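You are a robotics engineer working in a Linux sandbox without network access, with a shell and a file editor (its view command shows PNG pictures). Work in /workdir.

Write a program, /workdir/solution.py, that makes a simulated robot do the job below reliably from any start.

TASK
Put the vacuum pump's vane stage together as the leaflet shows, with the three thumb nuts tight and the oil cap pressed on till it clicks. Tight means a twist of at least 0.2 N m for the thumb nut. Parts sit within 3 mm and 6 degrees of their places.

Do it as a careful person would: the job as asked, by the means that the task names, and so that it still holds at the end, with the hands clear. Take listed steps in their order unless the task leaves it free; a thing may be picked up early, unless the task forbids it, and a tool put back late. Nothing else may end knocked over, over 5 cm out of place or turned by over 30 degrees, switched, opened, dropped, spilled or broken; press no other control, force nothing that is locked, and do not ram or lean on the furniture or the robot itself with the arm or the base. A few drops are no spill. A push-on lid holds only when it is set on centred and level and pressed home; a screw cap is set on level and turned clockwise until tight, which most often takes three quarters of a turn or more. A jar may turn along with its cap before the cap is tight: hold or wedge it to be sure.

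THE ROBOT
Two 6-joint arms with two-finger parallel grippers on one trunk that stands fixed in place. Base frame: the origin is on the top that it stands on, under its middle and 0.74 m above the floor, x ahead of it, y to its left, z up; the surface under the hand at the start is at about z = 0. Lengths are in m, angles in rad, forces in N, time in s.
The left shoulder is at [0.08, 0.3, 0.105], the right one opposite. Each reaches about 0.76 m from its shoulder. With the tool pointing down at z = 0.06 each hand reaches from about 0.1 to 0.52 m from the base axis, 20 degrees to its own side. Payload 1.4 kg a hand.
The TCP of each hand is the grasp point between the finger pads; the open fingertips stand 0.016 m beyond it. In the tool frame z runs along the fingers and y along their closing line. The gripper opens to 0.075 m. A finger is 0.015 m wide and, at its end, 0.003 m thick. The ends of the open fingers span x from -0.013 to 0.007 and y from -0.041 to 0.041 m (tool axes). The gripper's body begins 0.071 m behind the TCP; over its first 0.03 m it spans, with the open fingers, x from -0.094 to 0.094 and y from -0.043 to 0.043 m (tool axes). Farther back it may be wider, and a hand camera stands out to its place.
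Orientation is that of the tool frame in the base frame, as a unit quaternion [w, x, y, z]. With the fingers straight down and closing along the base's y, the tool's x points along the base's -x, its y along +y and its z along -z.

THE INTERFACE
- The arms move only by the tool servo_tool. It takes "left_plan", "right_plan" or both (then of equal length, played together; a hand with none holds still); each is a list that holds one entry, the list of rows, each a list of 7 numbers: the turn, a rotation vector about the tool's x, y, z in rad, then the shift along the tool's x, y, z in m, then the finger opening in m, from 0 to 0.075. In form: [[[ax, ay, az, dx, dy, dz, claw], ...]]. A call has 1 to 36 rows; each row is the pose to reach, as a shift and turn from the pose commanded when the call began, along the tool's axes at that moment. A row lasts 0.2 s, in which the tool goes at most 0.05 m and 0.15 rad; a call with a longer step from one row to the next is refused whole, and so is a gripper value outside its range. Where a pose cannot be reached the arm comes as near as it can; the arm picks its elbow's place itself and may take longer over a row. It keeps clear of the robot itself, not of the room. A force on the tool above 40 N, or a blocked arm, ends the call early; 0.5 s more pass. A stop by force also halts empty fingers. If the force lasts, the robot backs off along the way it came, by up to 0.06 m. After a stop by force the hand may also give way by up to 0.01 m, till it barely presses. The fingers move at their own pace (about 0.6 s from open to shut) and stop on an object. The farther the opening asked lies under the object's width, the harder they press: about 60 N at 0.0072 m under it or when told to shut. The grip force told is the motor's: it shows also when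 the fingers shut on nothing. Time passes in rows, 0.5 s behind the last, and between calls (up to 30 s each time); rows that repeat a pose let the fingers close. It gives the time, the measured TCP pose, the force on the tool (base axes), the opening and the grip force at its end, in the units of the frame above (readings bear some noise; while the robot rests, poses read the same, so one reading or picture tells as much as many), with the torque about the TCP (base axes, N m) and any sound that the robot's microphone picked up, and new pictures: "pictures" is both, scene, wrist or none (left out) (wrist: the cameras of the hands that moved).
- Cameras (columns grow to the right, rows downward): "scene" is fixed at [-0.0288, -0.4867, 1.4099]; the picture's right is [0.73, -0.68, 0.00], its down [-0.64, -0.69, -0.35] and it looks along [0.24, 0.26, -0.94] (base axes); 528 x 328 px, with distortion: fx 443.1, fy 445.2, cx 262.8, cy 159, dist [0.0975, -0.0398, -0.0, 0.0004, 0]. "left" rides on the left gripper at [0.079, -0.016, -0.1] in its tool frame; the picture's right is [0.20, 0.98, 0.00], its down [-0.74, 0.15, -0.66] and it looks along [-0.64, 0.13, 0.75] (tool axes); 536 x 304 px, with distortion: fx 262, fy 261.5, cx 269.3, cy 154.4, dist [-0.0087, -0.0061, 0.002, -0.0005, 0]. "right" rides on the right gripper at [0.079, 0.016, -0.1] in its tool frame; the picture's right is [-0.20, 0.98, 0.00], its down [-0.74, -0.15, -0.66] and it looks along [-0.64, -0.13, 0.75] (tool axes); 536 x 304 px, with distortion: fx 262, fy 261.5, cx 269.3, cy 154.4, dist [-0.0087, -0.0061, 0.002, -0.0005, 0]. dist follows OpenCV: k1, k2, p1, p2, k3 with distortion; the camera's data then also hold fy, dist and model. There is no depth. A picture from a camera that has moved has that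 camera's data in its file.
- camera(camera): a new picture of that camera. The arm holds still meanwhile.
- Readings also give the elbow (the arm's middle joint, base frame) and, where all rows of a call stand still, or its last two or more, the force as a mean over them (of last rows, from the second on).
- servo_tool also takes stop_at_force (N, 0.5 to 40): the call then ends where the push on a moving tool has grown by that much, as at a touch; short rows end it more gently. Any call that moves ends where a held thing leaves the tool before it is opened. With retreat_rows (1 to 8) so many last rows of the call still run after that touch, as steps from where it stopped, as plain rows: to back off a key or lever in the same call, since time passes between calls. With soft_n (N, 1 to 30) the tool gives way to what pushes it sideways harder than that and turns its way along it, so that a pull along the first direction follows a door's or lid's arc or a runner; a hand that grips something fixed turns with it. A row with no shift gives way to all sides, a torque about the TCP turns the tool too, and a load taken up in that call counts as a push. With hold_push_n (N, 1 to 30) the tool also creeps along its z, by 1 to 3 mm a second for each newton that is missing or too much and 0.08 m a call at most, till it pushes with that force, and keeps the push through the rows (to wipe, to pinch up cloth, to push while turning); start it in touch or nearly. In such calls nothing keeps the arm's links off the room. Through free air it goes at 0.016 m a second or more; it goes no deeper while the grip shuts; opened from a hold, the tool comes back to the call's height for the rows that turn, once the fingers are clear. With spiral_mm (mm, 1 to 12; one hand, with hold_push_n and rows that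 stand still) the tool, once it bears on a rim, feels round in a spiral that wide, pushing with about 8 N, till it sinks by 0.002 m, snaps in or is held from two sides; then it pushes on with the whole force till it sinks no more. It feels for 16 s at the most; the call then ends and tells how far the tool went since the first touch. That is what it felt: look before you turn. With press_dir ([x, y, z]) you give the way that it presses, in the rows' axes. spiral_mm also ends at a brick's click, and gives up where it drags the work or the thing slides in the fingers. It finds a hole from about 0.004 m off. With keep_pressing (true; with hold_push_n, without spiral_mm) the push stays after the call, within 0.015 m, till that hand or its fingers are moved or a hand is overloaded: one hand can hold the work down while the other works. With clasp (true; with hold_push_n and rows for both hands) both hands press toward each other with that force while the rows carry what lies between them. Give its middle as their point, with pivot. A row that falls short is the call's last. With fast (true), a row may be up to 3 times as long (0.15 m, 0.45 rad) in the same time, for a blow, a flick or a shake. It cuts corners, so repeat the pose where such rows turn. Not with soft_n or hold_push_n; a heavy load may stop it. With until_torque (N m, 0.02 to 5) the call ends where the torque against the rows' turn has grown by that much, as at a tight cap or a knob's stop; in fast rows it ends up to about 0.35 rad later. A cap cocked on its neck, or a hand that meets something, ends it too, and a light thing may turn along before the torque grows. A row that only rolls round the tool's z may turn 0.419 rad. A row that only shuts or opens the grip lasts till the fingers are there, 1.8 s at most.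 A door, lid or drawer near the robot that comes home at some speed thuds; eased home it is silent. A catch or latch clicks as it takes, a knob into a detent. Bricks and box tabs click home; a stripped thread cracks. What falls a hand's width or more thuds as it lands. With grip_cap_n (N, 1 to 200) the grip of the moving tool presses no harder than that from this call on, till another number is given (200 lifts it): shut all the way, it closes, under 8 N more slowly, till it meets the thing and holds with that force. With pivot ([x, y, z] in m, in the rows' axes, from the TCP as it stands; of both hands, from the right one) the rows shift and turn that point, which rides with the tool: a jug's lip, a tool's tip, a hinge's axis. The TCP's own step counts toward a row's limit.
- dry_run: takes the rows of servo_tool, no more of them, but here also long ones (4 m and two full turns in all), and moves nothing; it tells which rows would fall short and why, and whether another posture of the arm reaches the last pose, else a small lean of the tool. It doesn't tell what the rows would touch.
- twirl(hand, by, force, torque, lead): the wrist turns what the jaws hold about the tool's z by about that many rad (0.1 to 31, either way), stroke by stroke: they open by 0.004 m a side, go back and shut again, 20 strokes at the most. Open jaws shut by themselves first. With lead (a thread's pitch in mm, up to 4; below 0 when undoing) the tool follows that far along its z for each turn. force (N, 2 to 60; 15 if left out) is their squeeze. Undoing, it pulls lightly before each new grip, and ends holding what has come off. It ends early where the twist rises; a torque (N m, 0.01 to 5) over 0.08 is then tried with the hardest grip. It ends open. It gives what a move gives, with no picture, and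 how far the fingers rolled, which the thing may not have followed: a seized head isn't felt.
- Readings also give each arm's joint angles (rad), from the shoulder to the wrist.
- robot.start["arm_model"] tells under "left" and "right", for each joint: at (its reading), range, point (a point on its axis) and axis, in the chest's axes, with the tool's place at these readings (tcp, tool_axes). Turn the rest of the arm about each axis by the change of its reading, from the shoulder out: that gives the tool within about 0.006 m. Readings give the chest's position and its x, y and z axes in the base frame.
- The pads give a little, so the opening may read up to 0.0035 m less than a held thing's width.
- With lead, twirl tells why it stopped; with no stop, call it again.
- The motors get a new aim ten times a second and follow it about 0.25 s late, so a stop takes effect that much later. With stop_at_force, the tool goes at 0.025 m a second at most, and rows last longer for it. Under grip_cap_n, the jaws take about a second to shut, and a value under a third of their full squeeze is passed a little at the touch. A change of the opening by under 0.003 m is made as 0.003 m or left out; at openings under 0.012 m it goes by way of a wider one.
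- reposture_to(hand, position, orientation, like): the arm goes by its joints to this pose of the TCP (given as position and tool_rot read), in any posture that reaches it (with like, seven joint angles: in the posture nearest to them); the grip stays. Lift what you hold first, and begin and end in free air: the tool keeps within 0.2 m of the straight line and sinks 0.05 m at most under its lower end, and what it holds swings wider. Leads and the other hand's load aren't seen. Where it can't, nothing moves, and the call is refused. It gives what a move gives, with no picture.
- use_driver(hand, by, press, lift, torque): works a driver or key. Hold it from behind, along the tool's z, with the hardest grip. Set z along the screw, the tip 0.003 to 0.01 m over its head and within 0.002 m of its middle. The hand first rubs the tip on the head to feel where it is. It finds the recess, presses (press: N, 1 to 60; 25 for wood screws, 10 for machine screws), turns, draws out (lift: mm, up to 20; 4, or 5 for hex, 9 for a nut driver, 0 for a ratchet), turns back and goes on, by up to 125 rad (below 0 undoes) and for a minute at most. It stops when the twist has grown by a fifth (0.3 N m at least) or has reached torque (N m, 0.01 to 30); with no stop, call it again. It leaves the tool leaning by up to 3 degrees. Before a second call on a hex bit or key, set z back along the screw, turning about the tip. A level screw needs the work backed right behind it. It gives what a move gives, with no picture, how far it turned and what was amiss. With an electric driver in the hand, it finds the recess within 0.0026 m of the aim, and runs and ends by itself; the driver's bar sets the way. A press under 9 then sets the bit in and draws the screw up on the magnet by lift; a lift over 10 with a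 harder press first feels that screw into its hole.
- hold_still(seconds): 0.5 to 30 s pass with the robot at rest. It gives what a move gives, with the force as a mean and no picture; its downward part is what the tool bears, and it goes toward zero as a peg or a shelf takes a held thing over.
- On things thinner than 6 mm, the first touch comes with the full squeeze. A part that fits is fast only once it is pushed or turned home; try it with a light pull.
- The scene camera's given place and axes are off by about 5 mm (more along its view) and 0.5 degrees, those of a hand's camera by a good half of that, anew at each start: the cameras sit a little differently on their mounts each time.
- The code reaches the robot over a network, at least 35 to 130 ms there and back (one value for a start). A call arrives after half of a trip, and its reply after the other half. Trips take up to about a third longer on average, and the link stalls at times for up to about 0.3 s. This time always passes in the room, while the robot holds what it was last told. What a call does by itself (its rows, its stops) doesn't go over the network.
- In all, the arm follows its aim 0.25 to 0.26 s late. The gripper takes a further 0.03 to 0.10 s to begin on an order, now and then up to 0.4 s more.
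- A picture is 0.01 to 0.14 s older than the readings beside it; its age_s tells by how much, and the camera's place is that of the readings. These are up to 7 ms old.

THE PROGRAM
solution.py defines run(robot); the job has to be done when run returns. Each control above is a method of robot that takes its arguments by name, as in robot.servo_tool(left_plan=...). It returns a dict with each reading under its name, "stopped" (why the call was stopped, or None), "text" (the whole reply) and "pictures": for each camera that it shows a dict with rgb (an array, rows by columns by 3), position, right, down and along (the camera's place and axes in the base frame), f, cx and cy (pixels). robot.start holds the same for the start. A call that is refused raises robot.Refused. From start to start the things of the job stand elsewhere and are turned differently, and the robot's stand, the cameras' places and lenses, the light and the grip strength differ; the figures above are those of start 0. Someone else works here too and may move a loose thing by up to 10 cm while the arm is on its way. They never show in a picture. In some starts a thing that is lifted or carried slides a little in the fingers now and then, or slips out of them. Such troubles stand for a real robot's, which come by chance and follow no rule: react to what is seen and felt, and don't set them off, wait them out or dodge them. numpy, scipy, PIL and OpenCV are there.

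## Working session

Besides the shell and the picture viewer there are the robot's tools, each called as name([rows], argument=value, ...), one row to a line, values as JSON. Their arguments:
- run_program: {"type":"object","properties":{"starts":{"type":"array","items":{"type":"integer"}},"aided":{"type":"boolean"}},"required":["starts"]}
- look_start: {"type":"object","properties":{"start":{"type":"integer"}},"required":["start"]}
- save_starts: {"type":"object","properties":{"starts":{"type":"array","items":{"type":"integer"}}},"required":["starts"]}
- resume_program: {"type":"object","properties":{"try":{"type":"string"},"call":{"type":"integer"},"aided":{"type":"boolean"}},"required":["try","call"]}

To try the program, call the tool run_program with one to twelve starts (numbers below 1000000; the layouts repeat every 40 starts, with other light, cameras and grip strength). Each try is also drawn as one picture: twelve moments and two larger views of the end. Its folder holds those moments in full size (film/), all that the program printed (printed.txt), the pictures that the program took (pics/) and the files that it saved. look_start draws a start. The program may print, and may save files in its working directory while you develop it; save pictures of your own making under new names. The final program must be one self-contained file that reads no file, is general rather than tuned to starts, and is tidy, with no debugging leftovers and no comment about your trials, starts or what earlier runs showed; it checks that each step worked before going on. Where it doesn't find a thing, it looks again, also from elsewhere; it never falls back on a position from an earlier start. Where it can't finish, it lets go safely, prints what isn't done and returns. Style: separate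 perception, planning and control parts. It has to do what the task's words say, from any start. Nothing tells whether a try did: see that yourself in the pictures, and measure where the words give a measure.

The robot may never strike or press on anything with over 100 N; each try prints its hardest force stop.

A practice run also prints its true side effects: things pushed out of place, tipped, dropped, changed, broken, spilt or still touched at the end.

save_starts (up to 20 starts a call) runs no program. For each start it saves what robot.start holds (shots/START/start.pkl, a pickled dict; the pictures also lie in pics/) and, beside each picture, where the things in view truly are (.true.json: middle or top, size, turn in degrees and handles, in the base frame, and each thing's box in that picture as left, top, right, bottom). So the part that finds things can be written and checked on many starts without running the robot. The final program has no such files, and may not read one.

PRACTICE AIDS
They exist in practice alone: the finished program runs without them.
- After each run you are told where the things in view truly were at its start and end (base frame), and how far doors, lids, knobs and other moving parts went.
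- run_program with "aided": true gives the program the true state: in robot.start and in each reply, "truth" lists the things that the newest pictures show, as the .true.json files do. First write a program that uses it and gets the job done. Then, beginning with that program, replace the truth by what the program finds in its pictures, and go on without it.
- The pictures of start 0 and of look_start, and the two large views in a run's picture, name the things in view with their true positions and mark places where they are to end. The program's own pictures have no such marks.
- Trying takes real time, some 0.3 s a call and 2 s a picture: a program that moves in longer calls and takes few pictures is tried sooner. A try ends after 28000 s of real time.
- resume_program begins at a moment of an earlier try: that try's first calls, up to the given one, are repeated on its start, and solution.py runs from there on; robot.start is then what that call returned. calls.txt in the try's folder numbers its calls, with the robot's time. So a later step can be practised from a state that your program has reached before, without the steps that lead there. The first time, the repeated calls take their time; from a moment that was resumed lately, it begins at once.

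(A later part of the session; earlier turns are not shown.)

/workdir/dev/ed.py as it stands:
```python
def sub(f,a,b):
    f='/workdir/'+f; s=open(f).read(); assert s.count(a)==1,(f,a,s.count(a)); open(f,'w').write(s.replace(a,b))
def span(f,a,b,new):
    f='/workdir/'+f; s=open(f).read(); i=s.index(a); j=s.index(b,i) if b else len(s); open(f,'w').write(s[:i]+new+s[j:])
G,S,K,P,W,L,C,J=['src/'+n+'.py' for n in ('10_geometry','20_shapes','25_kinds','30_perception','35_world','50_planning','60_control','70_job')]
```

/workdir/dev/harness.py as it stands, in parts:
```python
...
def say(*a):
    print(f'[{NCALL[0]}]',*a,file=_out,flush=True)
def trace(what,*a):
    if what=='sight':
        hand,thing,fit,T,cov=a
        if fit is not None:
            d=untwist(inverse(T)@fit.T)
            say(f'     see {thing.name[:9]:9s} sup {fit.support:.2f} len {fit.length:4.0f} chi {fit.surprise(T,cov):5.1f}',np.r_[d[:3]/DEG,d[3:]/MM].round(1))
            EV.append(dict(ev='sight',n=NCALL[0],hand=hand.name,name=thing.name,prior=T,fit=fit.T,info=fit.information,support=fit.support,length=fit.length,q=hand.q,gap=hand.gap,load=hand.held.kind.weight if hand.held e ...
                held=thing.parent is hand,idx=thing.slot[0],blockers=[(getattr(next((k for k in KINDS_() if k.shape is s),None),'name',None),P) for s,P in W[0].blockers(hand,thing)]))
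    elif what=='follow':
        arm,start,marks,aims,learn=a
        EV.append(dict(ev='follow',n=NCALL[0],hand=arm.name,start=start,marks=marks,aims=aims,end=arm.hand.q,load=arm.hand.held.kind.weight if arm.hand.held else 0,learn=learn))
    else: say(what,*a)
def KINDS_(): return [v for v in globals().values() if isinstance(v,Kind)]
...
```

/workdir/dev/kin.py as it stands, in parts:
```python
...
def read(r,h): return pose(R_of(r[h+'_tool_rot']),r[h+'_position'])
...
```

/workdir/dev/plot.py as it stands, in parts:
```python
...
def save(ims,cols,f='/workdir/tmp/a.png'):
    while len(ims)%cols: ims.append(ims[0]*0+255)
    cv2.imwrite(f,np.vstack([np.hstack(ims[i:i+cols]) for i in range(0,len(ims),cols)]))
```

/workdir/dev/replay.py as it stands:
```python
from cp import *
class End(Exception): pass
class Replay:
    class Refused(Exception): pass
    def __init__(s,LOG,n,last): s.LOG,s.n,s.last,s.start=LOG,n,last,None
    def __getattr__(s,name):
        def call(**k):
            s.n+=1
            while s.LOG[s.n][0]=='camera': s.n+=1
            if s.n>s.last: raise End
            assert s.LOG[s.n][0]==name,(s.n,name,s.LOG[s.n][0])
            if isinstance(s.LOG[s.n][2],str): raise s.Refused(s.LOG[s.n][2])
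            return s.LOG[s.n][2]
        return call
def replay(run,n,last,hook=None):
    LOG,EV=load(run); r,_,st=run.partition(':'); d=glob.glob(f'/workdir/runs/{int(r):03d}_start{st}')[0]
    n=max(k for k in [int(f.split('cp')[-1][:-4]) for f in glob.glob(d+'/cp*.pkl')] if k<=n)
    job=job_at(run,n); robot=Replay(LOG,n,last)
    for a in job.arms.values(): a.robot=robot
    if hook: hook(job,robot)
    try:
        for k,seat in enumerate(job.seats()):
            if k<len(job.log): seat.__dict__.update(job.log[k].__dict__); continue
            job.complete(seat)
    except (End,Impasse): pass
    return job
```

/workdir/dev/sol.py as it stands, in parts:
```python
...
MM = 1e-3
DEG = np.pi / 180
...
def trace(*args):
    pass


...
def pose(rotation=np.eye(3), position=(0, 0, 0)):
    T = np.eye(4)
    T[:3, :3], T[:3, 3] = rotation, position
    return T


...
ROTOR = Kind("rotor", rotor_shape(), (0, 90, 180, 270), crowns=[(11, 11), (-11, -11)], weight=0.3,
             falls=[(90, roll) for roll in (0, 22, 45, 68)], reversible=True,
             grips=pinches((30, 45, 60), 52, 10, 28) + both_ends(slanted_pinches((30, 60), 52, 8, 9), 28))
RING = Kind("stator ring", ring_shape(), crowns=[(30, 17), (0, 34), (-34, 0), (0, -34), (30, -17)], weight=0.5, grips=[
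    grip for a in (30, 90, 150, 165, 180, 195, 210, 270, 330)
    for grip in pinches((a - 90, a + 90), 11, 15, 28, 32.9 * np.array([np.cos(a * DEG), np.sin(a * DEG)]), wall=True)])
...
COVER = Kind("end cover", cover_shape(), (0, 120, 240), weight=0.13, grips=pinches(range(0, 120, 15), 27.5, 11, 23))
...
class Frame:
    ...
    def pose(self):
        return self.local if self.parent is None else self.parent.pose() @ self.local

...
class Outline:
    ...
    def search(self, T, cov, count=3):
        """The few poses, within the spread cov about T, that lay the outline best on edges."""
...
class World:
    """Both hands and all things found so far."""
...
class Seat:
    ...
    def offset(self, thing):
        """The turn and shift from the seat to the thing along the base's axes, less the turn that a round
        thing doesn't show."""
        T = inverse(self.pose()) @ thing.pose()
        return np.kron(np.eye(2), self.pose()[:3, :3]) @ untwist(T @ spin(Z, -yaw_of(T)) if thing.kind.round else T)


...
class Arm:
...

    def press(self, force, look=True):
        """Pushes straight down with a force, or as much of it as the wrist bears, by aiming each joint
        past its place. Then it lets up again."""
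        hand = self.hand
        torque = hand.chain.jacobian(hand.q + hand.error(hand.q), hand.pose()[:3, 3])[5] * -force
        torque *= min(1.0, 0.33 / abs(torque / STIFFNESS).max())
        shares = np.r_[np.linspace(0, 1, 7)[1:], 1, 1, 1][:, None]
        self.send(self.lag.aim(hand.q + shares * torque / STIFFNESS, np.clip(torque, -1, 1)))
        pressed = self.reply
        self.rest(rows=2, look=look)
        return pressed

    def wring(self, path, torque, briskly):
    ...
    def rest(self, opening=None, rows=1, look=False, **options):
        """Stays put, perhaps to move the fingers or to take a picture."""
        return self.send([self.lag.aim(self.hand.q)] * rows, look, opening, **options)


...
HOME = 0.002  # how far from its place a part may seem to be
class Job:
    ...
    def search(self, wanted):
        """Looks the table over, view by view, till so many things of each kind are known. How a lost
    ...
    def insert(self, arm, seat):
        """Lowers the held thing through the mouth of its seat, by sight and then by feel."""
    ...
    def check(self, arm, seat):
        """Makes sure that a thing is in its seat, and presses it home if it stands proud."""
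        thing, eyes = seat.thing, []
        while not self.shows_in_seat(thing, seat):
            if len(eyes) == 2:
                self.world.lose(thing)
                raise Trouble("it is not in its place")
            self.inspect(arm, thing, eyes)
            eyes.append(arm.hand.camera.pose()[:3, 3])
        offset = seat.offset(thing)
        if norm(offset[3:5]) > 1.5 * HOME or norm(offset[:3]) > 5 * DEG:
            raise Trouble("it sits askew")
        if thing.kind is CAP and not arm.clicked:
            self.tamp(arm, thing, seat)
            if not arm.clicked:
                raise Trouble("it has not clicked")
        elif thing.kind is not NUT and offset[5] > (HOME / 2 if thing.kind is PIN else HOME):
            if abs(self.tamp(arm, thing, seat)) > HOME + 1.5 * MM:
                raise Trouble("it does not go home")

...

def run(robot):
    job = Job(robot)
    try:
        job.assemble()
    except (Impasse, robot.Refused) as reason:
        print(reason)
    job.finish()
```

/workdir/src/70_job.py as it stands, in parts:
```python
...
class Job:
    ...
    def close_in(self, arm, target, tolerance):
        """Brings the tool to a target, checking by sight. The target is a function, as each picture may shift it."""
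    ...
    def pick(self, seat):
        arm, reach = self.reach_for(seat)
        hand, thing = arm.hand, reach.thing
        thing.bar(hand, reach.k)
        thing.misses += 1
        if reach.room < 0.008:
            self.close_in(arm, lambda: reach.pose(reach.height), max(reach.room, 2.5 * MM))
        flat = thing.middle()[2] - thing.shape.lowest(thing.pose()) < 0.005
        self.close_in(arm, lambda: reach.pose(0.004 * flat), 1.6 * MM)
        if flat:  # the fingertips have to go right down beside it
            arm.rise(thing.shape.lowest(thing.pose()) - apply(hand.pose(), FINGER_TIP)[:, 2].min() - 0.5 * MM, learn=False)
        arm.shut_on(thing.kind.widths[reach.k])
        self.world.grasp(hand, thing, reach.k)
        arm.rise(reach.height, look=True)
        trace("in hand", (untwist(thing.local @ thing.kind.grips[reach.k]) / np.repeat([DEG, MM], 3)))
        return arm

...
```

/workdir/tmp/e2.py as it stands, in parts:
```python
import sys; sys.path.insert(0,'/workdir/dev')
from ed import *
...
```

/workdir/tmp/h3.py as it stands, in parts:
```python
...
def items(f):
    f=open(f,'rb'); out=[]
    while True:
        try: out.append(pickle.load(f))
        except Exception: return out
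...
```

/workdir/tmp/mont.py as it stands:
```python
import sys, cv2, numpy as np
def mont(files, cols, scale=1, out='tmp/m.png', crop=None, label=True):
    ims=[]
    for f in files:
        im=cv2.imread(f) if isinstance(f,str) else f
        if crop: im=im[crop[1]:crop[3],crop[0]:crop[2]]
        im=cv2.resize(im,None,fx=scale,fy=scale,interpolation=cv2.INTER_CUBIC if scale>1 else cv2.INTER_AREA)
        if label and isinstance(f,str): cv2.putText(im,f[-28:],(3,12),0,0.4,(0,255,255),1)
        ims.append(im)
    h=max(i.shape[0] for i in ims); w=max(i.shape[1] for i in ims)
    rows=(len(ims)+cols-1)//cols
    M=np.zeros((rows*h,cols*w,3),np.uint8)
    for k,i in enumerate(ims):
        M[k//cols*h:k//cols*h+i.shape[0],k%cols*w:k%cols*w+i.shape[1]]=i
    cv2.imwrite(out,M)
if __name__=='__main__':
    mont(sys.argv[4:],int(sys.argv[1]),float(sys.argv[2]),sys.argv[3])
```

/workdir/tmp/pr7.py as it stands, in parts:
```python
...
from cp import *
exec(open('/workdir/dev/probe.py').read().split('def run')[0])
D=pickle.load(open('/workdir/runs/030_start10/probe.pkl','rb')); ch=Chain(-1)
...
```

run_program(starts=[60,61,62,66,68,69,70,71,73,75,76,77], aided=true)

```text
start 60: the program ran to its end; ended at 1351 s after 507 calls; force stops 0; side effects: none; picture: runs/041_start60/film.png
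truly, at the start (base frame, m): dowel pin middle [0.38, 0.432, 0.021], turned -90.0 degrees; dowel pin middle [0.38, 0.388, 0.021], turned -90.0 degrees; slotted rotor middle [0.412, 0.516, 0.014], turned -1.0 degrees; stator ring middle [0.149, 0.072, 0.014], turned 169.0 degrees; vane middle [0.23, -0.083, 0.018], turned 0.0 degrees; vane middle [0.23, -0.121, 0.018], turned 0.0 degrees; vane middle [0.23, -0.159, 0.018], turned 0.0 degrees; vane middle [0.23, -0.197, 0.018], turned 0.0 degrees; end cover middle [0.342, -0.16, 0.016], turned -4.0 degrees; thumb nut middle [0.141, -0.177, 0.011], turned -18.0 degrees; thumb nut middle [0.194, -0.019, 0.011], turned -92.0 degrees; thumb nut middle [0.324, -0.035, 0.011], turned 150.0 degrees; oil cap middle [0.308, 0.489, 0.008], turned 104.0 degrees; leaflet middle [0.585, -0.164, 0.133], turned -82.0 degrees; parts bin middle [0.62, -0.48, 0.063], turned -92.0 degrees; oil can middle [0.66, 0.6, 0.093], turned -75.0 degrees
truly, at the end (base frame, m): dowel pin middle [0.324, 0.141, 0.057], turned -150.0 degrees; stator ring middle [0.309, 0.1, 0.066], turned -90.0 degrees; end cover middle [0.295, 0.109, 0.095], turned 30.0 degrees; thumb nut middle [0.277, 0.059, 0.099], turned 110.0 degrees; thumb nut middle [0.347, 0.1, 0.099], turned -83.0 degrees; thumb nut middle [0.277, 0.141, 0.099], turned 150.0 degrees; oil cap middle [0.3, 0.101, 0.11], turned 118.0 degrees
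The vane stage is together, the nuts are tight and the cap is on.

start 61: the program ran to its end; ended at 1426 s after 636 calls; force stops 0; side effects: none; picture: runs/041_start61/film.png
truly, at the start (base frame, m): dowel pin middle [0.38, 0.132, 0.021], turned -90.0 degrees; slotted rotor middle [0.225, 0.014, 0.014], turned -148.0 degrees; stator ring middle [0.11, -0.137, 0.014], turned -109.0 degrees; vane middle [0.23, -0.383, 0.018], turned 0.0 degrees; vane middle [0.23, -0.421, 0.018], turned 0.0 degrees; vane middle [0.23, -0.459, 0.018], turned 0.0 degrees; vane middle [0.23, -0.497, 0.018], turned 0.0 degrees; end cover middle [0.129, -0.436, 0.016], turned 14.0 degrees; thumb nut middle [0.516, -0.194, 0.011], turned -40.0 degrees; thumb nut middle [0.352, -0.379, 0.011], turned -49.0 degrees; oil cap middle [0.448, -0.259, 0.008], turned -38.0 degrees; leaflet middle [0.623, -0.459, 0.133], turned -89.0 degrees; oil can middle [0.66, 0.3, 0.093], turned -75.0 degrees
truly, at the end (base frame, m): dowel pin middle [0.323, -0.241, 0.057], turned -147.0 degrees; dowel pin middle [0.323, -0.159, 0.057], turned -102.0 degrees; slotted rotor middle [0.297, -0.2, 0.066], turned -90.0 degrees; stator ring middle [0.309, -0.2, 0.066], turned -90.0 degrees; vane middle [0.315, -0.2, 0.066], turned 2.0 degrees; vane middle [0.297, -0.22, 0.066], turned 91.0 degrees; vane middle [0.297, -0.182, 0.066], turned 90.0 degrees; vane middle [0.279, -0.2, 0.066], turned 0.0 degrees; end cover middle [0.296, -0.191, 0.095], turned 30.0 degrees; thumb nut middle [0.277, -0.159, 0.099], turned -111.0 degrees; thumb nut middle [0.277, -0.241, 0.099], turned -99.0 degrees; oil cap middle [0.3, -0.2, 0.11], turned -82.0 degrees; leaflet middle [0.623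, -0.459, 0.133], turned -89.0 degrees
The vane stage is together, the nuts are tight and the cap is on.

start 62: the program ran to its end; ended at 1481 s after 580 calls; force stops 0; side effects: none; picture: runs/041_start62/film.png
truly, at the start (base frame, m): dowel pin middle [0.38, 0.232, 0.021], turned -90.0 degrees; dowel pin middle [0.38, 0.188, 0.021], turned -90.0 degrees; slotted rotor middle [0.207, 0.233, 0.014], turned -16.0 degrees; stator ring middle [0.12, -0.104, 0.014], turned 91.0 degrees; vane middle [0.23, -0.283, 0.018], turned 0.0 degrees; vane middle [0.23, -0.321, 0.018], turned 0.0 degrees; vane middle [0.23, -0.359, 0.018], turned 0.0 degrees; vane middle [0.23, -0.397, 0.018], turned 0.0 degrees; end cover middle [0.324, -0.554, 0.016], turned 61.0 degrees; thumb nut middle [0.432, -0.263, 0.011], turned 28.0 degrees; thumb nut middle [0.295, -0.374, 0.011], turned 78.0 degrees; thumb nut middle [0.382, -0.232, 0.011], turned 62.0 degrees; oil cap middle [0.463, -0.08, 0.008], turned 63.0 degrees; leaflet middle [0.617, -0.349, 0.133], turned -90.0 degrees; oil can middle [0.66, 0.4, 0.093], turned -75.0 degrees
truly, at the end (base frame, m): dowel pin middle [0.323, -0.059, 0.057], turned -47.0 degrees; dowel pin middle [0.323, -0.14, 0.057], turned -31.0 degrees; stator ring middle [0.309, -0.1, 0.066], turned -90.0 degrees; end cover middle [0.295, -0.091, 0.095], turned 30.0 degrees; thumb nut middle [0.347, -0.1, 0.099], turned -22.0 degrees; thumb nut middle [0.277, -0.141, 0.099], turned -19.0 degrees; oil cap middle [0.3, -0.099, 0.11], turned -11.0 degrees; leaflet middle [0.617, -0.349, 0.133], turned -90.0 degrees
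The vane stage is together, the nuts are tight and the cap is on.

start 66: the program ran to its end; ended at 1401 s after 572 calls; force stops 0; side effects: none; picture: runs/041_start66/film.png
truly, at the start (base frame, m): dowel pin middle [0.38, 0.332, 0.021], turned -90.0 degrees; dowel pin middle [0.38, 0.288, 0.021], turned -90.0 degrees; slotted rotor middle [0.555, 0.199, 0.014], turned 107.0 degrees; stator ring middle [0.261, 0.197, 0.014], turned -37.0 degrees; end cover middle [0.342, -0.334, 0.016], turned -76.0 degrees; thumb nut middle [0.442, 0.062, 0.011], turned -1.0 degrees; thumb nut middle [0.082, -0.085, 0.011], turned 64.0 degrees; thumb nut middle [0.363, -0.178, 0.011], turned -37.0 degrees; oil cap middle [0.369, 0.181, 0.008], turned -103.0 degrees; leaflet middle [0.56, -0.227, 0.133], turned -92.0 degrees; oil can middle [0.66, 0.5, 0.093], turned -75.0 degrees; parts bin middle [0.62, -0.58, 0.063], turned -92.0 degrees
truly, at the end (base frame, m): stator ring middle [0.309, 0.0, 0.066], turned -90.0 degrees; end cover middle [0.31, 0.001, 0.095], turned -90.0 degrees; thumb nut middle [0.277, 0.041, 0.099], turned 28.0 degrees; thumb nut middle [0.277, -0.041, 0.099], turned -4.0 degrees; thumb nut middle [0.347, 0.0, 0.099], turned 159.0 degrees; oil cap middle [0.3, 0.001, 0.11], turned -62.0 degrees; leaflet middle [0.56, -0.227, 0.133], turned -92.0 degrees
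The vane stage is together, the nuts are tight and the cap is on.

start 68: the program ran to its end; ended at 1648 s after 673 calls; force stops 0; side effects: none; picture: runs/041_start68/film.png
truly, at the start (base frame, m): dowel pin middle [0.38, 0.332, 0.021], turned -90.0 degrees; dowel pin middle [0.38, 0.288, 0.021], turned -90.0 degrees; slotted rotor middle [0.512, 0.276, 0.014], turned -34.0 degrees; stator ring middle [0.18, -0.099, 0.014], turned 29.0 degrees; vane middle [0.23, -0.183, 0.018], turned 0.0 degrees; vane middle [0.23, -0.221, 0.018], turned 0.0 degrees; vane middle [0.23, -0.259, 0.018], turned 0.0 degrees; vane middle [0.23, -0.297, 0.018], turned 0.0 degrees; end cover middle [0.358, -0.38, 0.016], turned 97.0 degrees; thumb nut middle [0.325, -0.13, 0.011], turned -157.0 degrees; thumb nut middle [0.415, 0.056, 0.011], turned -158.0 degrees; thumb nut middle [0.448, -0.102, 0.011], turned 15.0 degrees; oil cap middle [0.308, 0.166, 0.008], turned 147.0 degrees; leaflet middle [0.615, -0.206, 0.133], turned -97.0 degrees; oil can middle [0.66, 0.5, 0.093], turned -75.0 degrees; parts bin middle [0.62, -0.58, 0.063], turned -92.0 degrees
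truly, at the end (base frame, m): dowel pin middle [0.324, 0.041, 0.057], turned 136.0 degrees; stator ring middle [0.309, 0.0, 0.066], turned -90.0 degrees; end cover middle [0.295, 0.009, 0.095], turned 30.0 degrees; thumb nut middle [0.277, 0.041, 0.099], turned 100.0 degrees; thumb nut middle [0.347, 0.0, 0.099], turned -163.0 degrees; thumb nut middle [0.277, -0.041, 0.099], turned 114.0 degrees; oil cap middle [0.3, 0.001, 0.11], turned -138.0 degrees
stator ring: it is not where it seemed to be
The vane stage is together, the nuts are tight and the cap is on.

start 69: the program ran to its end; ended at 1380 s after 566 calls; force stops 0; side effects: none; picture: runs/041_start69/film.png
truly, at the start (base frame, m): dowel pin middle [0.38, 0.432, 0.021], turned -90.0 degrees; dowel pin middle [0.38, 0.388, 0.021], turned -90.0 degrees; slotted rotor middle [0.249, 0.576, 0.014], turned 177.0 degrees; stator ring middle [0.133, 0.446, 0.014], turned -175.0 degrees; vane middle [0.23, -0.083, 0.018], turned 0.0 degrees; vane middle [0.23, -0.121, 0.018], turned 0.0 degrees; vane middle [0.23, -0.159, 0.018], turned 0.0 degrees; vane middle [0.23, -0.197, 0.018], turned 0.0 degrees; end cover middle [0.327, -0.25, 0.016], turned -127.0 degrees; thumb nut middle [0.147, 0.053, 0.011], turned -98.0 degrees; thumb nut middle [0.169, -0.014, 0.011], turned 135.0 degrees; thumb nut middle [0.298, -0.06, 0.011], turned -33.0 degrees; oil cap middle [0.458, 0.12, 0.008], turned -20.0 degrees; leaflet middle [0.567, -0.159, 0.133], turned -87.0 degrees; parts bin middle [0.62, -0.48, 0.063], turned -92.0 degrees; oil can middle [0.66, 0.6, 0.093], turned -75.0 degrees
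truly, at the end (base frame, m): dowel pin middle [0.323, 0.059, 0.057], turned 166.0 degrees; stator ring middle [0.309, 0.1, 0.066], turned -90.0 degrees; end cover middle [0.295, 0.092, 0.096], turned 150.0 degrees; thumb nut middle [0.277, 0.059, 0.099], turned -155.0 degrees; thumb nut middle [0.347, 0.1, 0.099], turned 126.0 degrees; thumb nut middle [0.277, 0.141, 0.099], turned -73.0 degrees; oil cap middle [0.3, 0.101, 0.11], turned -36.0 degrees
thumb nut: it slipped out of the fingers
The vane stage is together, the nuts are tight and the cap is on.

start 70: the program ran to its end; ended at 1551 s after 752 calls; force stops 0; side effects: none; picture: runs/041_start70/film.png
truly, at the start (base frame, m): dowel pin middle [0.38, 0.332, 0.021], turned -90.0 degrees; dowel pin middle [0.38, 0.288, 0.021], turned -90.0 degrees; slotted rotor middle [0.481, 0.362, 0.014], turned -179.0 degrees; stator ring middle [0.156, 0.108, 0.014], turned -39.0 degrees; vane middle [0.23, -0.259, 0.018], turned 0.0 degrees; vane middle [0.23, -0.297, 0.018], turned 0.0 degrees; end cover middle [0.319, -0.443, 0.016], turned 84.0 degrees; thumb nut middle [0.282, 0.128, 0.011], turned 94.0 degrees; thumb nut middle [0.097, -0.102, 0.011], turned -19.0 degrees; thumb nut middle [0.397, -0.126, 0.011], turned 178.0 degrees; oil cap middle [0.168, -0.093, 0.008], turned -54.0 degrees; leaflet middle [0.589, -0.2, 0.133], turned -89.0 degrees; oil can middle [0.66, 0.5, 0.093], turned -75.0 degrees; parts bin middle [0.62, -0.58, 0.063], turned -92.0 degrees
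truly, at the end (base frame, m): stator ring middle [0.309, 0.0, 0.066], turned -90.0 degrees; end cover middle [0.295, 0.009, 0.096], turned 30.0 degrees; thumb nut middle [0.277, 0.041, 0.099], turned 3.0 degrees; thumb nut middle [0.347, 0.0, 0.099], turned 40.0 degrees; thumb nut middle [0.277, -0.041, 0.099], turned -144.0 degrees; oil cap middle [0.3, 0.001, 0.11], turned 29.0 degrees
oil cap: it sits askew
The vane stage is together, the nuts are tight and the cap is on.

start 71: the program ran to its end; ended at 1653 s after 697 calls; force stops 0; side effects: none; picture: runs/041_start71/film.png
truly, at the start (base frame, m): dowel pin middle [0.38, 0.332, 0.021], turned -90.0 degrees; dowel pin middle [0.38, 0.288, 0.021], turned -90.0 degrees; slotted rotor middle [0.503, 0.083, 0.014], turned -21.0 degrees; stator ring middle [0.202, 0.247, 0.014], turned 98.0 degrees; vane middle [0.23, -0.259, 0.018], turned 0.0 degrees; vane middle [0.23, -0.297, 0.018], turned 0.0 degrees; end cover middle [0.239, -0.397, 0.016], turned -62.0 degrees; thumb nut middle [0.079, -0.065, 0.011], turned -99.0 degrees; thumb nut middle [0.285, 0.147, 0.011], turned 69.0 degrees; thumb nut middle [0.195, -0.049, 0.011], turned -39.0 degrees; oil cap middle [0.116, 0.02, 0.008], turned 13.0 degrees; leaflet middle [0.621, -0.185, 0.133], turned -93.0 degrees; oil can middle [0.66, 0.5, 0.093], turned -75.0 degrees; parts bin middle [0.62, -0.58, 0.063], turned -92.0 degrees
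truly, at the end (base frame, m): stator ring middle [0.309, 0.0, 0.066], turned -90.0 degrees; end cover middle [0.296, 0.009, 0.095], turned 30.0 degrees; thumb nut middle [0.277, -0.041, 0.099], turned -64.0 degrees; thumb nut middle [0.277, 0.041, 0.099], turned 143.0 degrees; thumb nut middle [0.347, 0.0, 0.099], turned 169.0 degrees; oil cap middle [0.3, 0.0, 0.11], turned 176.0 degrees
end cover: it slipped out of the fingers
The vane stage is together, the nuts are tight and the cap is on.

start 73: the program ran to its end; ended at 1391 s after 536 calls; force stops 0; side effects: none; picture: runs/041_start73/film.png
truly, at the start (base frame, m): dowel pin middle [0.38, 0.432, 0.021], turned -90.0 degrees; dowel pin middle [0.38, 0.388, 0.021], turned -90.0 degrees; slotted rotor middle [0.072, 0.477, 0.014], turned 73.0 degrees; stator ring middle [0.23, 0.328, 0.014], turned 160.0 degrees; vane middle [0.23, -0.197, 0.018], turned 0.0 degrees; end cover middle [0.368, -0.17, 0.016], turned 146.0 degrees; thumb nut middle [0.28, -0.014, 0.011], turned 173.0 degrees; thumb nut middle [0.329, -0.052, 0.011], turned 84.0 degrees; thumb nut middle [0.394, 0.191, 0.011], turned -65.0 degrees; oil cap middle [0.146, 0.147, 0.008], turned -99.0 degrees; leaflet middle [0.612, -0.118, 0.133], turned -90.0 degrees; parts bin middle [0.62, -0.48, 0.063], turned -92.0 degrees; oil can middle [0.66, 0.6, 0.093], turned -75.0 degrees
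truly, at the end (base frame, m): dowel pin middle [0.323, 0.059, 0.057], turned -13.0 degrees; stator ring middle [0.309, 0.1, 0.066], turned -90.0 degrees; end cover middle [0.295, 0.092, 0.096], turned 150.0 degrees; thumb nut middle [0.347, 0.1, 0.099], turned 109.0 degrees; thumb nut middle [0.277, 0.141, 0.099], turned 68.0 degrees; thumb nut middle [0.277, 0.059, 0.099], turned -63.0 degrees; oil cap middle [0.3, 0.101, 0.11], turned -173.0 degrees
The vane stage is together, the nuts are tight and the cap is on.

start 75: the program ran to its end; ended at 1437 s after 609 calls; force stops 0; side effects: none; picture: runs/041_start75/film.png
truly, at the start (base frame, m): dowel pin middle [0.38, 0.332, 0.021], turned -90.0 degrees; dowel pin middle [0.38, 0.288, 0.021], turned -90.0 degrees; slotted rotor middle [0.544, 0.236, 0.014], turned -137.0 degrees; stator ring middle [0.297, 0.193, 0.014], turned -118.0 degrees; vane middle [0.23, -0.183, 0.018], turned 0.0 degrees; vane middle [0.23, -0.221, 0.018], turned 0.0 degrees; vane middle [0.23, -0.259, 0.018], turned 0.0 degrees; vane middle [0.23, -0.297, 0.018], turned 0.0 degrees; end cover middle [0.374, -0.196, 0.016], turned 175.0 degrees; thumb nut middle [0.42, -0.347, 0.011], turned -107.0 degrees; thumb nut middle [0.176, -0.015, 0.011], turned -143.0 degrees; thumb nut middle [0.313, -0.34, 0.011], turned -82.0 degrees; oil cap middle [0.108, 0.161, 0.008], turned 164.0 degrees; leaflet middle [0.579, -0.196, 0.133], turned -85.0 degrees; oil can middle [0.66, 0.5, 0.093], turned -75.0 degrees; parts bin middle [0.62, -0.58, 0.063], turned -92.0 degrees
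truly, at the end (base frame, m): dowel pin middle [0.323, -0.041, 0.057], turned -91.0 degrees; stator ring middle [0.309, 0.0, 0.066], turned -90.0 degrees; end cover middle [0.295, -0.008, 0.095], turned 150.0 degrees; thumb nut middle [0.277, 0.041, 0.099], turned -116.0 degrees; thumb nut middle [0.347, 0.0, 0.099], turned 118.0 degrees
The vane stage is together, the nuts are tight and the cap is on.

start 76: the program ran to its end; ended at 1387 s after 564 calls; force stops 0; side effects: none; picture: runs/041_start76/film.png
truly, at the start (base frame, m): dowel pin middle [0.38, 0.282, 0.021], turned -90.0 degrees; dowel pin middle [0.38, 0.238, 0.021], turned -90.0 degrees; slotted rotor middle [0.41, 0.173, 0.014], turned 42.0 degrees; stator ring middle [0.167, 0.129, 0.014], turned -105.0 degrees; end cover middle [0.426, -0.38, 0.016], turned 175.0 degrees; thumb nut middle [0.461, 0.097, 0.011], turned 19.0 degrees; thumb nut middle [0.434, -0.056, 0.011], turned 123.0 degrees; thumb nut middle [0.326, -0.208, 0.011], turned 25.0 degrees; oil cap middle [0.275, 0.125, 0.008], turned 109.0 degrees; leaflet middle [0.608, -0.322, 0.133], turned -89.0 degrees; oil can middle [0.66, 0.45, 0.093], turned -75.0 degrees; parts bin middle [0.62, -0.63, 0.063], turned -92.0 degrees
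truly, at the end (base frame, m): stator ring middle [0.309, -0.05, 0.066], turned -90.0 degrees; end cover middle [0.295, -0.058, 0.095], turned 150.0 degrees; thumb nut middle [0.277, -0.091, 0.099], turned -104.0 degrees; thumb nut middle [0.277, -0.009, 0.099], turned 137.0 degrees; thumb nut middle [0.347, -0.05, 0.099], turned -16.0 degrees; oil cap middle [0.3, -0.049, 0.11], turned 108.0 degrees; leaflet middle [0.608, -0.322, 0.133], turned -89.0 degrees
stator ring: the fingers do not get to it
end cover: it slipped out of the fingers
The vane stage is together, the nuts are tight and the cap is on.

start 77: the program ran to its end; ended at 1548 s after 776 calls; force stops 0; side effects: none; picture: runs/041_start77/film.png
truly, at the start (base frame, m): dowel pin middle [0.38, 0.332, 0.021], turned -90.0 degrees; dowel pin middle [0.38, 0.288, 0.021], turned -90.0 degrees; slotted rotor middle [0.223, 0.32, 0.014], turned 93.0 degrees; stator ring middle [0.209, 0.182, 0.014], turned 74.0 degrees; end cover middle [0.321, -0.265, 0.016], turned -155.0 degrees; thumb nut middle [0.366, -0.146, 0.011], turned 159.0 degrees; thumb nut middle [0.443, -0.247, 0.011], turned -148.0 degrees; thumb nut middle [0.134, -0.196, 0.011], turned 64.0 degrees; oil cap middle [0.39, -0.088, 0.008], turned -163.0 degrees; leaflet middle [0.618, -0.247, 0.133], turned -97.0 degrees; oil can middle [0.66, 0.5, 0.093], turned -75.0 degrees; parts bin middle [0.62, -0.58, 0.063], turned -92.0 degrees
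truly, at the end (base frame, m): dowel pin middle [0.324, -0.04, 0.057], turned -62.0 degrees; stator ring middle [0.309, 0.0, 0.066], turned -90.0 degrees; end cover middle [0.295, -0.008, 0.096], turned 150.0 degrees; thumb nut middle [0.347, 0.0, 0.099], turned 59.0 degrees; thumb nut middle [0.277, 0.041, 0.099], turned -105.0 degrees; thumb nut middle [0.277, -0.041, 0.099], turned -122.0 degrees; oil cap middle [0.3, 0.001, 0.11], turned 155.0 degrees
The vane stage is together, the nuts are tight and the cap is on.
```

```bash
cd /workdir; dev/rep 41; grep -n "trace(\|self.report\|def report" src/*.py | cut -c1-150
```

```text
== start60 calls 507 done 15 spirals 3 tamps 0 | 0.47 0.44 0.44 0.46 0.60 
== start61 calls 636 done 15 spirals 3 tamps 0 | 0.45 0.42 0.55 0.55 0.45 
== start62 calls 580 done 15 spirals 4 tamps 0 | 0.43 0.51 0.51 0.64 0.45 
== start66 calls 572 done 15 spirals 5 tamps 0 | 0.43 0.63 0.61 0.48 0.56 
== start68 calls 673 done 15 spirals 5 tamps 0 | 0.42 0.43 0.35 0.59 0.47 0.42 0.45 
[111] MOVED stator ring
[111] TROUBLE it is not where it seemed to be
== start69 calls 566 done 15 spirals 3 tamps 0 | 0.39 0.43 0.44 0.54 0.48 0.48 
[306] gap 0.0 F [0.3, -0.6, -1.0] stopped in row 8 (left hand): the held thing left the tool; the commanded pose is now the measured one {'stopped in 
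[306] TROUBLE it slipped out of the fingers
== start70 calls 752 done 15 spirals 4 tamps 0 | 0.31 0.44 0.45 0.48 0.61 0.45 
[728] TROUBLE it sits askew
== start71 calls 697 done 15 spirals 8 tamps 0 | 0.45 0.59 0.52 0.62 0.45 
[182] gap 0.0 F [-2.0, 0.0, -0.8] stopped in row 7 (right hand): the held thing left the tool; the commanded pose is now the measured one {'stopped in
[182] TROUBLE it slipped out of the fingers
== start73 calls 536 done 15 spirals 4 tamps 0 | 0.35 0.49 0.47 0.46 0.64 0.44 
== start75 calls 609 done 15 spirals 3 tamps 0 | 0.43 0.57 0.61 0.54 0.46 
== start76 calls 564 done 15 spirals 4 tamps 0 | 0.43 0.47 0.66 0.43 0.55 
[80] TROUBLE the fingers do not get to it
[164] gap 0.0 F [0.4, 0.1, -0.8] stopped in row 6 (right hand): the held thing left the tool; the commanded pose is now the measured one {'stopped in 
[164] TROUBLE it slipped out of the fingers
== start77 calls 776 done 15 spirals 4 tamps 0 | 0.44 0.22 0.45 0.46 0.65 0.49 
src/01_trace.py:1:def trace(*args):
src/30_perception.py:149:        return np.sqrt(np.trace(J @ self.belief.cov @ J.T))
src/35_world.py:131:        doubt = np.sqrt(np.trace(cov[3:, 3:]))
src/35_world.py:145:        trace("sight", hand, thing, fit, T, cov)
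src/35_world.py:167:        trace("regain", fit and fit.support)
src/35_world.py:187:        trace("cap end", round(facing, 2), round(inner), round(outer))
src/35_world.py:279:        trace("found", kind.name, round(fit.support, 2), round(fit.length), (thing.middle() / MM).round(1), thing.pose()[:3, 2].ro
src/60_control.py:120:        trace("follow", self, start, marks, aims, learn)
src/60_control.py:201:            trace("wring", k, self.reply[self.name + "_ft_torque"][2], round(wound_up, 2))
src/60_control.py:209:        trace("gap", self.hand.gap / MM, width / MM)
src/70_job.py:63:                trace("TROUBLE", trouble)
src/70_job.py:147:            trace("at grip", untwist(inverse(arm.hand.pose()) @ target()) / np.repeat([DEG, MM], 3))
src/70_job.py:197:                trace("phantom")
src/70_job.py:214:            trace("MOVED", thing.name)
src/70_job.py:231:            trace("doubt", thing.name, hand.doubt(q, thing) / MM)
src/70_job.py:261:            trace("grip", thing.name, hand.name, "yaw", round(yaw_of(reach.pose() @ DOWN) / DEG), "pitch", round(np.arcsin(-reach.po
src/70_job.py:292:        trace("in hand", (untwist(thing.local @ thing.kind.grips[reach.k]) / np.repeat([DEG, MM], 3)))
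src/70_job.py:304:        trace("fish out", thing.name, hand.name, (thing.middle() / MM).round(), untwist(grip @ DOWN) / np.repeat([DEG, MM], 3))
src/70_job.py:329:        return self.report(thing, seat, f"at {height / MM:.0f}")
src/70_job.py:338:        self.report(hand.held, seat, "presented")
src/70_job.py:363:                offset = self.report(thing, seat, "spiral")
src/70_job.py:373:            offset = self.report(thing, seat, "pressed")
src/70_job.py:385:        self.report(thing, seat, f"left {thing.seen}")
src/70_job.py:433:        trace("tamped", height / MM)
src/70_job.py:458:            if self.report(nut, seat, f"stroke {withstood:.2f}")[5] < HOME and (withstood >= 2.1 * TIGHT or slid > 3 * np.pi):
src/70_job.py:463:    def report(self, thing, seat, what):
src/70_job.py:465:        trace(what, (e[:3] / DEG).round(1), (e[3:] / MM).round(1))
```

```bash
cd /workdir && cat > tmp/e3.py <<'E'
import sys; sys.path.insert(0,'/workdir/dev')
from ed import *
sub(J,'''        return self.report(thing, seat, f"at {height / MM:.0f}")''','''        trace("offset", seat, thing, f"at {height / MM:.0f}")
        return seat.offset(thing)''')
sub(J,'''        self.report(hand.held, seat, "presented")''','''        trace("offset", seat, hand.held, "presented")''')
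sub(J,'''                offset = self.report(thing, seat, "spiral")''','''                offset = seat.offset(thing)
                trace("offset", seat, thing, "spiral")''')
sub(J,'''            offset = self.report(thing, seat, "pressed")''','''            offset = seat.offset(thing)
            trace("offset", seat, thing, "pressed")''')
sub(J,'''        self.report(thing, seat, f"left {thing.seen}")''','''        trace("offset", seat, thing, f"left {thing.seen}")''')
sub(J,'''            if self.report(nut, seat, f"stroke {withstood:.2f}")[5] < HOME and''','''            trace("offset", seat, nut, f"stroke {withstood:.2f}")
            if seat.offset(nut)[5] < HOME and''')
span(J,'''
    def report(self''','''

def run(robot)''','')
sub(C,'''        pressed = self.reply
        self.rest(rows=2, look=look)
        return pressed
''','''        self.rest(rows=2, look=True)
''')
sub(C,'def press(self, force, look=True):','def press(self, force):')
sub('dev/harness.py','''    else: say(what,*a)''','''    elif what=='offset':
        e=a[0].offset(a[1]); say(a[2],(e[:3]/DEG).round(1),(e[3:]/MM).round(1))
    else: say(what,*a)''')
E
python tmp/e3.py; cat > build.py <<'E'
import glob,sys,re
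files=sorted(glob.glob('/workdir/src/*.py'))
def join(files): return '\n\n'.join(open(f).read().rstrip()+'\n' for f in files)
code=join(files)
open('/workdir/dev/sol.py','w').write(code)
clean=re.sub(r'(?m)^ *trace\(.*\n','',join([f for f in files if '01_trace' not in f]))
assert not re.search(r'(?<!np\.)\btrace\(',clean); compile(clean,'clean','exec')
open('/workdir/dev/clean.py','w').write(clean)
if len(sys.argv)>1:
    if sys.argv[1]=='clean': open('/workdir/solution.py','w').write(clean)
    else: open('/workdir/solution.py','w').write(code+'\n\n'+''.join(open('/workdir/dev/'+f+'.py').read()+'\n' for f in ['harness']+sys.argv[1:] if f!='dev'))
E
python build.py clean; wc solution.py; tail -22 solution.py; grep -v "  see \|  dry" runs/041_start70/trace.txt | awk -F'[][]' '$2>=712' | sed -E 's/ M \[[^]]*\]//' | cut -c1-170 | grep -v "servo_tool.*F \[[^]]*\] *$\|reposture" | head -50; echo;  grep -v "  see \|  dry" runs/041_start76/trace.txt | awk -F'[][]' '$2>=70 && $2<=92' | sed -E 's/ M \[[^]]*\]//' | cut -c1-170 | grep -v reposture
```

```text
  2286  14554 117387 solution.py
        for turned in np.arange(0, free_turn + 6 * np.pi, sweep):
            self.close_in(arm, lambda: seat.pose() @ grips[0], 2.5 * MM)
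            arm.shut_on(NUT.widths[0])
            path = np.r_[[hand.q], hand.joints_for(seat.pose() @ grips[1:])]
            withstood = arm.wring(path, 2.1 * TIGHT, briskly=turned < free_turn)
            slid += sweep * (withstood > 1.5 * TIGHT)
            arm.rest(NUT_OPENING, rows=3)
            self.world.belief.loosen(nut.slot, spread(0, 0, 0, 0.7))
            arm.follow(np.r_[[hand.q], path[norm(path - hand.q).argmin():0:-1], [hand.joints_for(seat.pose() @ grips[0])]], look=True)
            if seat.offset(nut)[5] < HOME and (withstood >= 2.1 * TIGHT or slid > 3 * np.pi):
                arm.rise(APPROACH)
                return
        raise Trouble("it does not come tight")


def run(robot):
    job = Job(robot)
    try:
        job.assemble()
    except (Impasse, robot.Refused) as reason:
        print(reason)
    job.finish()
[712] at grip [-0.64 -0.91  0.59  5.84  4.65 27.24]
[714] at grip [ 0.05  0.03 -0.16 -0.35 -1.59 -0.58]
[715] at grip [-0.06  0.08  0.96 -0.33 -0.44 -0.27]
[716] gap 20.9 22.0
[717] in hand [-0.67 -0.07 -1.64 -0.81  0.09  0.35]
[718] presented [-0. -0.  0.] [-2.6 -0.9 26. ]
[720] at 12 [ 0.1 -0.  -0. ] [-0.4 -1.  11.3]
[721] at 12 [ 0.4 -0.3 -0. ] [ 0.1 -0.5 11.3]
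[722] at 1 [-0.2 -0.3  0. ] [-1.1  1.1  6.5]
[723]   servo_tool left rows 2 t 1490.5 gap 0.0209 F [-0.5, 0.9, 3.5] stopped in row 2 (left hand): it sank and bears again, or is held from two sides; the commanded pose
[723] spiral [-5. -6.  0.] [ 3.8 -2.   0.1]
[726] pressed [-4.8 -5.8  0. ] [ 3.9 -2.  -0.5]
[728] left True [-3.6 -6.1  0. ] [ 1.1 -0.6  0.4]
[728] TROUBLE it sits askew
[733] grip oil cap left yaw -31 pitch 26 20 22 aside 0.0 open 38 room 8 0.03
[734] at grip [-0.28 -0.54  1.52  0.83  1.94 -1.35]
[734] at grip [-0.28 -0.54  1.52 14.12  2.07 25.54]
[736] at grip [ 0.28 -0.42  0.53 -2.54 -0.08  0.46]
[737] at grip [ 0.46 -0.15  0.36 -1.2  -0.17  0.28]
[738] gap 21.0 22.0
[739] in hand [-0.1   1.83 -0.41 -2.86  0.01 -0.44]
[740] presented [ 0.4  1.8 -0. ] [-0.7 -0.6 23.4]
[741] at 12 [0.3 1.3 0. ] [-0.6  1.2 10.5]
[742] at 12 [-0.2  1.5  0. ] [ 1.5 -1.3 10.8]
[743] at 12 [-0.4  1.8  0. ] [ 0.1  0.2 13.1]
[744] at 1 [-0.9 -0.5  0. ] [ 0.4 -0.8  7.7]
[745]   servo_tool left rows 2 t 1538.2 gap 0.021 F [-1.3, 0.9, 3.9] stopped in row 2 (left hand): it sank and bears again, or is held from two sides; the commanded pose 
[745] spiral [-1.8 -2.   0. ] [ 4.  -0.6 -0.3]
[747]   servo_tool left rows 9 t 1541.7 gap 0.021 F [1.5, -2.4, 29.7]  {'heard': 'snap'}
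[748] pressed [-1.7 -1.7  0. ] [ 3.7 -0.5 -1.6]
[750] left True [ 0.4  0.6 -0. ] [ 0.5  0.  -0.3]
[750] DONE oil cap
[750] CHECKPOINT
[752]   camera right rows 0 t None gap None F None M None  {'taken': ''}

[71] grip stator ring right yaw 43 pitch 10 10 11 aside 0.0 open 27 room 48 0.03
[72]   servo_tool right rows 24 t 187.0 gap 0.0269 F [-0.6, -0.1, -0.8]  
[72] at grip [-0.3  -0.27 -0.07 -1.2  -8.7  22.95]
[74]   servo_tool right rows 7 t 190.1 gap 0.0269 F [-0.5, -0.3, 7.4]  
[74] at grip [ 1.04 -1.03  0.47 -4.21 -3.58 14.34]
[76]   servo_tool right rows 6 t 192.8 gap 0.0269 F [-1.6, 1.6, 9.5]  
[76] at grip [ 1.   -1.   -0.11 -4.08 -3.51 14.38]
[78]   servo_tool right rows 6 t 195.6 gap 0.0269 F [-0.8, 0.3, 8.1]  
[78] at grip [ 0.98 -1.   -0.13 -4.08 -3.49 14.45]
[80]   servo_tool right rows 6 t 198.3 gap 0.0269 F [-1.5, -0.8, 8.6]  
[80] at grip [ 0.98 -1.   -0.16 -4.07 -3.5  14.46]
[80] TROUBLE the fingers do not get to it
[82]   servo_tool right rows 7 t 201.3 gap 0.0269 F [0.1, -1.5, 0.2]  
[83]   servo_tool right rows 7 t 203.4 gap 0.0269 F [1.1, -0.1, -0.9]  
[84] grip stator ring right yaw 88 pitch 20 20 11 aside 0.0 open 27 room 1000 0.03
[85]   servo_tool right rows 11 t 206.6 gap 0.0269 F [-0.2, -0.6, 0.6]  
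[85] at grip [-0.1  -1.   -0.18  4.26 -1.92 27.45]
[87]   servo_tool right rows 7 t 209.6 gap 0.0269 F [-0.1, 0.9, -0.3]  
[87] at grip [ 0.13 -1.53  0.06 -6.49  2.92 -8.45]
[89]   servo_tool right rows 5 t 212.4 gap 0.0269 F [0.3, 2.0, -0.3]  
[89] at grip [-0.15  0.82  0.07  2.6   2.73 -0.16]
[90]   servo_tool right rows 5 t 214.1 gap 0.0269 F [-1.0, 0.2, -0.5]  
[90] at grip [ 0.64  0.13  0.11 -0.52  0.34  0.37]
[91]   servo_tool right rows 4 t 215.6 gap 0.0094 F [0.6, 1.3, 0.7]  
[91] gap 9.4 11.0
[92]   servo_tool right rows 7 t 217.6 gap 0.0094 F [0.4, 0.0, -5.9]  
[92] in hand [ 1.24 -0.31  1.43  0.03 -0.15 -0.02]
```

```bash
cd /workdir && cat > tmp/e4.py <<'E'
import sys; sys.path.insert(0,'/workdir/dev')
from ed import *
sub(J,'''        if reach.room < 0.008:
            self.close_in(arm, lambda: reach.pose(reach.height), max(reach.room, 2.5 * MM))
''','''        self.close_in(arm, lambda: reach.pose(reach.height), np.clip(reach.room, 2.5 * MM, 8 * MM))
''')
E
python tmp/e4.py; cat > tmp/l0.py <<'E'
# collect the pictures and world states at which a big thing was looked for
import sys,time,pickle,copy; sys.path.insert(0,'/workdir/dev')
from replay import *
import importlib
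D=[]
def dump(job,path):
    arms=list(job.arms.values()); keep=[(a.robot,a.reply) for a in arms]
    for a in arms: a.robot=None; a.reply=None
    class P(pickle.Pickler):
        def persistent_id(s,o):
            for n,v in vars(sol).items():
                if isinstance(v,Kind) and (o is v or o is v.shape): return n+('' if o is v else '.shape')
                if isinstance(v,type) and o is v: return n
    pic=job.world.picture; job.world.picture=None
    P(open(path,'wb')).dump(job.world); job.world.picture=pic
    for a,(x,y) in zip(arms,keep): a.robot=x; a.reply=y
def grab(run,a,b):
    def hook(job,robot):
        def disc(self,kind):
            if kind in (RING,COVER,ROTOR) and self.lost_near is not None: dump(job,f'/workdir/tmp/lean/{run.replace(":","_")}_{robot.n}_{kind.name[-4:]}.pkl'); return None
            return orig(self,kind)
        World.discover=disc
    orig=World.discover
    try: replay(run,a,b,hook)
    except AssertionError as e: print(run,e)
    World.discover=orig
for x in sys.argv[1:]:
    r,a,b=x.split(','); grab(r,int(a),int(b))
E
mkdir -p tmp/lean; cat > tmp/seatfix.py <<'E'
E
git diff --stat 2>/dev/null | tail -1; cp src/70_job.py /tmp/j.py; cp src_bak7/70_job.py /tmp/jold.py
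# replay with the code as it was at run 040 for the pick step
sed -i 's/        self.close_in(arm, lambda: reach.pose(reach.height), np.clip(reach.room, 2.5 \* MM, 8 \* MM))/        if reach.room < 0.008: self.close_in(arm, lambda: reach.pose(reach.height), np.clip(reach.room, 2.5 * MM, 8 * MM))/' src/70_job.py; python build.py; cp /tmp/j.py src/70_job.py; python tmp/l0.py 40:49,160,230 40:50,121,200; python build.py; ls tmp/lean | tr '\n' ' '
```

```text
stator ring: it slipped out of the fingers
stator ring: it slipped out of the fingers
40_49_169_ring.pkl 40_49_171_ring.pkl 40_49_173_ring.pkl 40_49_175_ring.pkl 40_49_177_ring.pkl 40_49_178_ring.pkl 40_49_180_ring.pkl 40_49_182_ring.pkl 40_49_184_ring.pkl 40_49_187_ring.pkl 40_49_190_ring.pkl 40_49_193_ring.pkl 40_49_195_ring.pkl 40_49_196_ring.pkl 40_49_198_ring.pkl 40_49_200_ring.pkl 40_49_202_ring.pkl 40_49_204_ring.pkl 40_49_206_ring.pkl 40_49_207_ring.pkl 40_49_209_ring.pkl 40_49_211_ring.pkl 40_49_215_ring.pkl 40_49_217_ring.pkl 40_49_221_ring.pkl 40_49_223_ring.pkl 40_49_225_ring.pkl 40_49_229_ring.pkl 40_50_133_ring.pkl 40_50_135_ring.pkl 40_50_137_ring.pkl 40_50_139_ring.pkl 40_50_141_ring.pkl 40_50_145_ring.pkl 40_50_147_ring.pkl 40_50_149_ring.pkl 40_50_153_ring.pkl 40_50_155_ring.pkl 40_50_157_ring.pkl 40_50_159_ring.pkl 40_50_161_ring.pkl 40_50_162_ring.pkl 40_50_163_ring.pkl 40_50_165_ring.pkl 40_50_167_ring.pkl 40_50_168_ring.pkl 40_50_172_ring.pkl 40_50_174_ring.pkl 40_50_176_ring.pkl 40_50_180_ring.pkl 40_50_182_ring.pkl 40_50_184_ring.pkl 40_50_188_ring.pkl 40_50_190_ring.pkl 40_50_194_ring.pkl 40_50_196_ring.pkl 40_50_198_ring.pkl 40_50_200_ring.pkl 
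```

```bash
cd /workdir && python dev/view.py 40:49 169 171 173 175 178 180 -c 3 -s 1 -n; cp tmp/a.png tmp/b.png; python dev/view.py 40:50 133 135 137 139 141 145 -c 3 -s 1 -n; cat > tmp/stack.py <<'E'
from PIL import Image
a,b=Image.open('/workdir/tmp/b.png'),Image.open('/workdir/tmp/a.png')
m=Image.new('RGB',(max(a.width,b.width),a.height+b.height)); m.paste(a,(0,0)); m.paste(b,(0,a.height)); m.save('/workdir/tmp/a.png')
E
python tmp/stack.py
```

```text
(no output)
```

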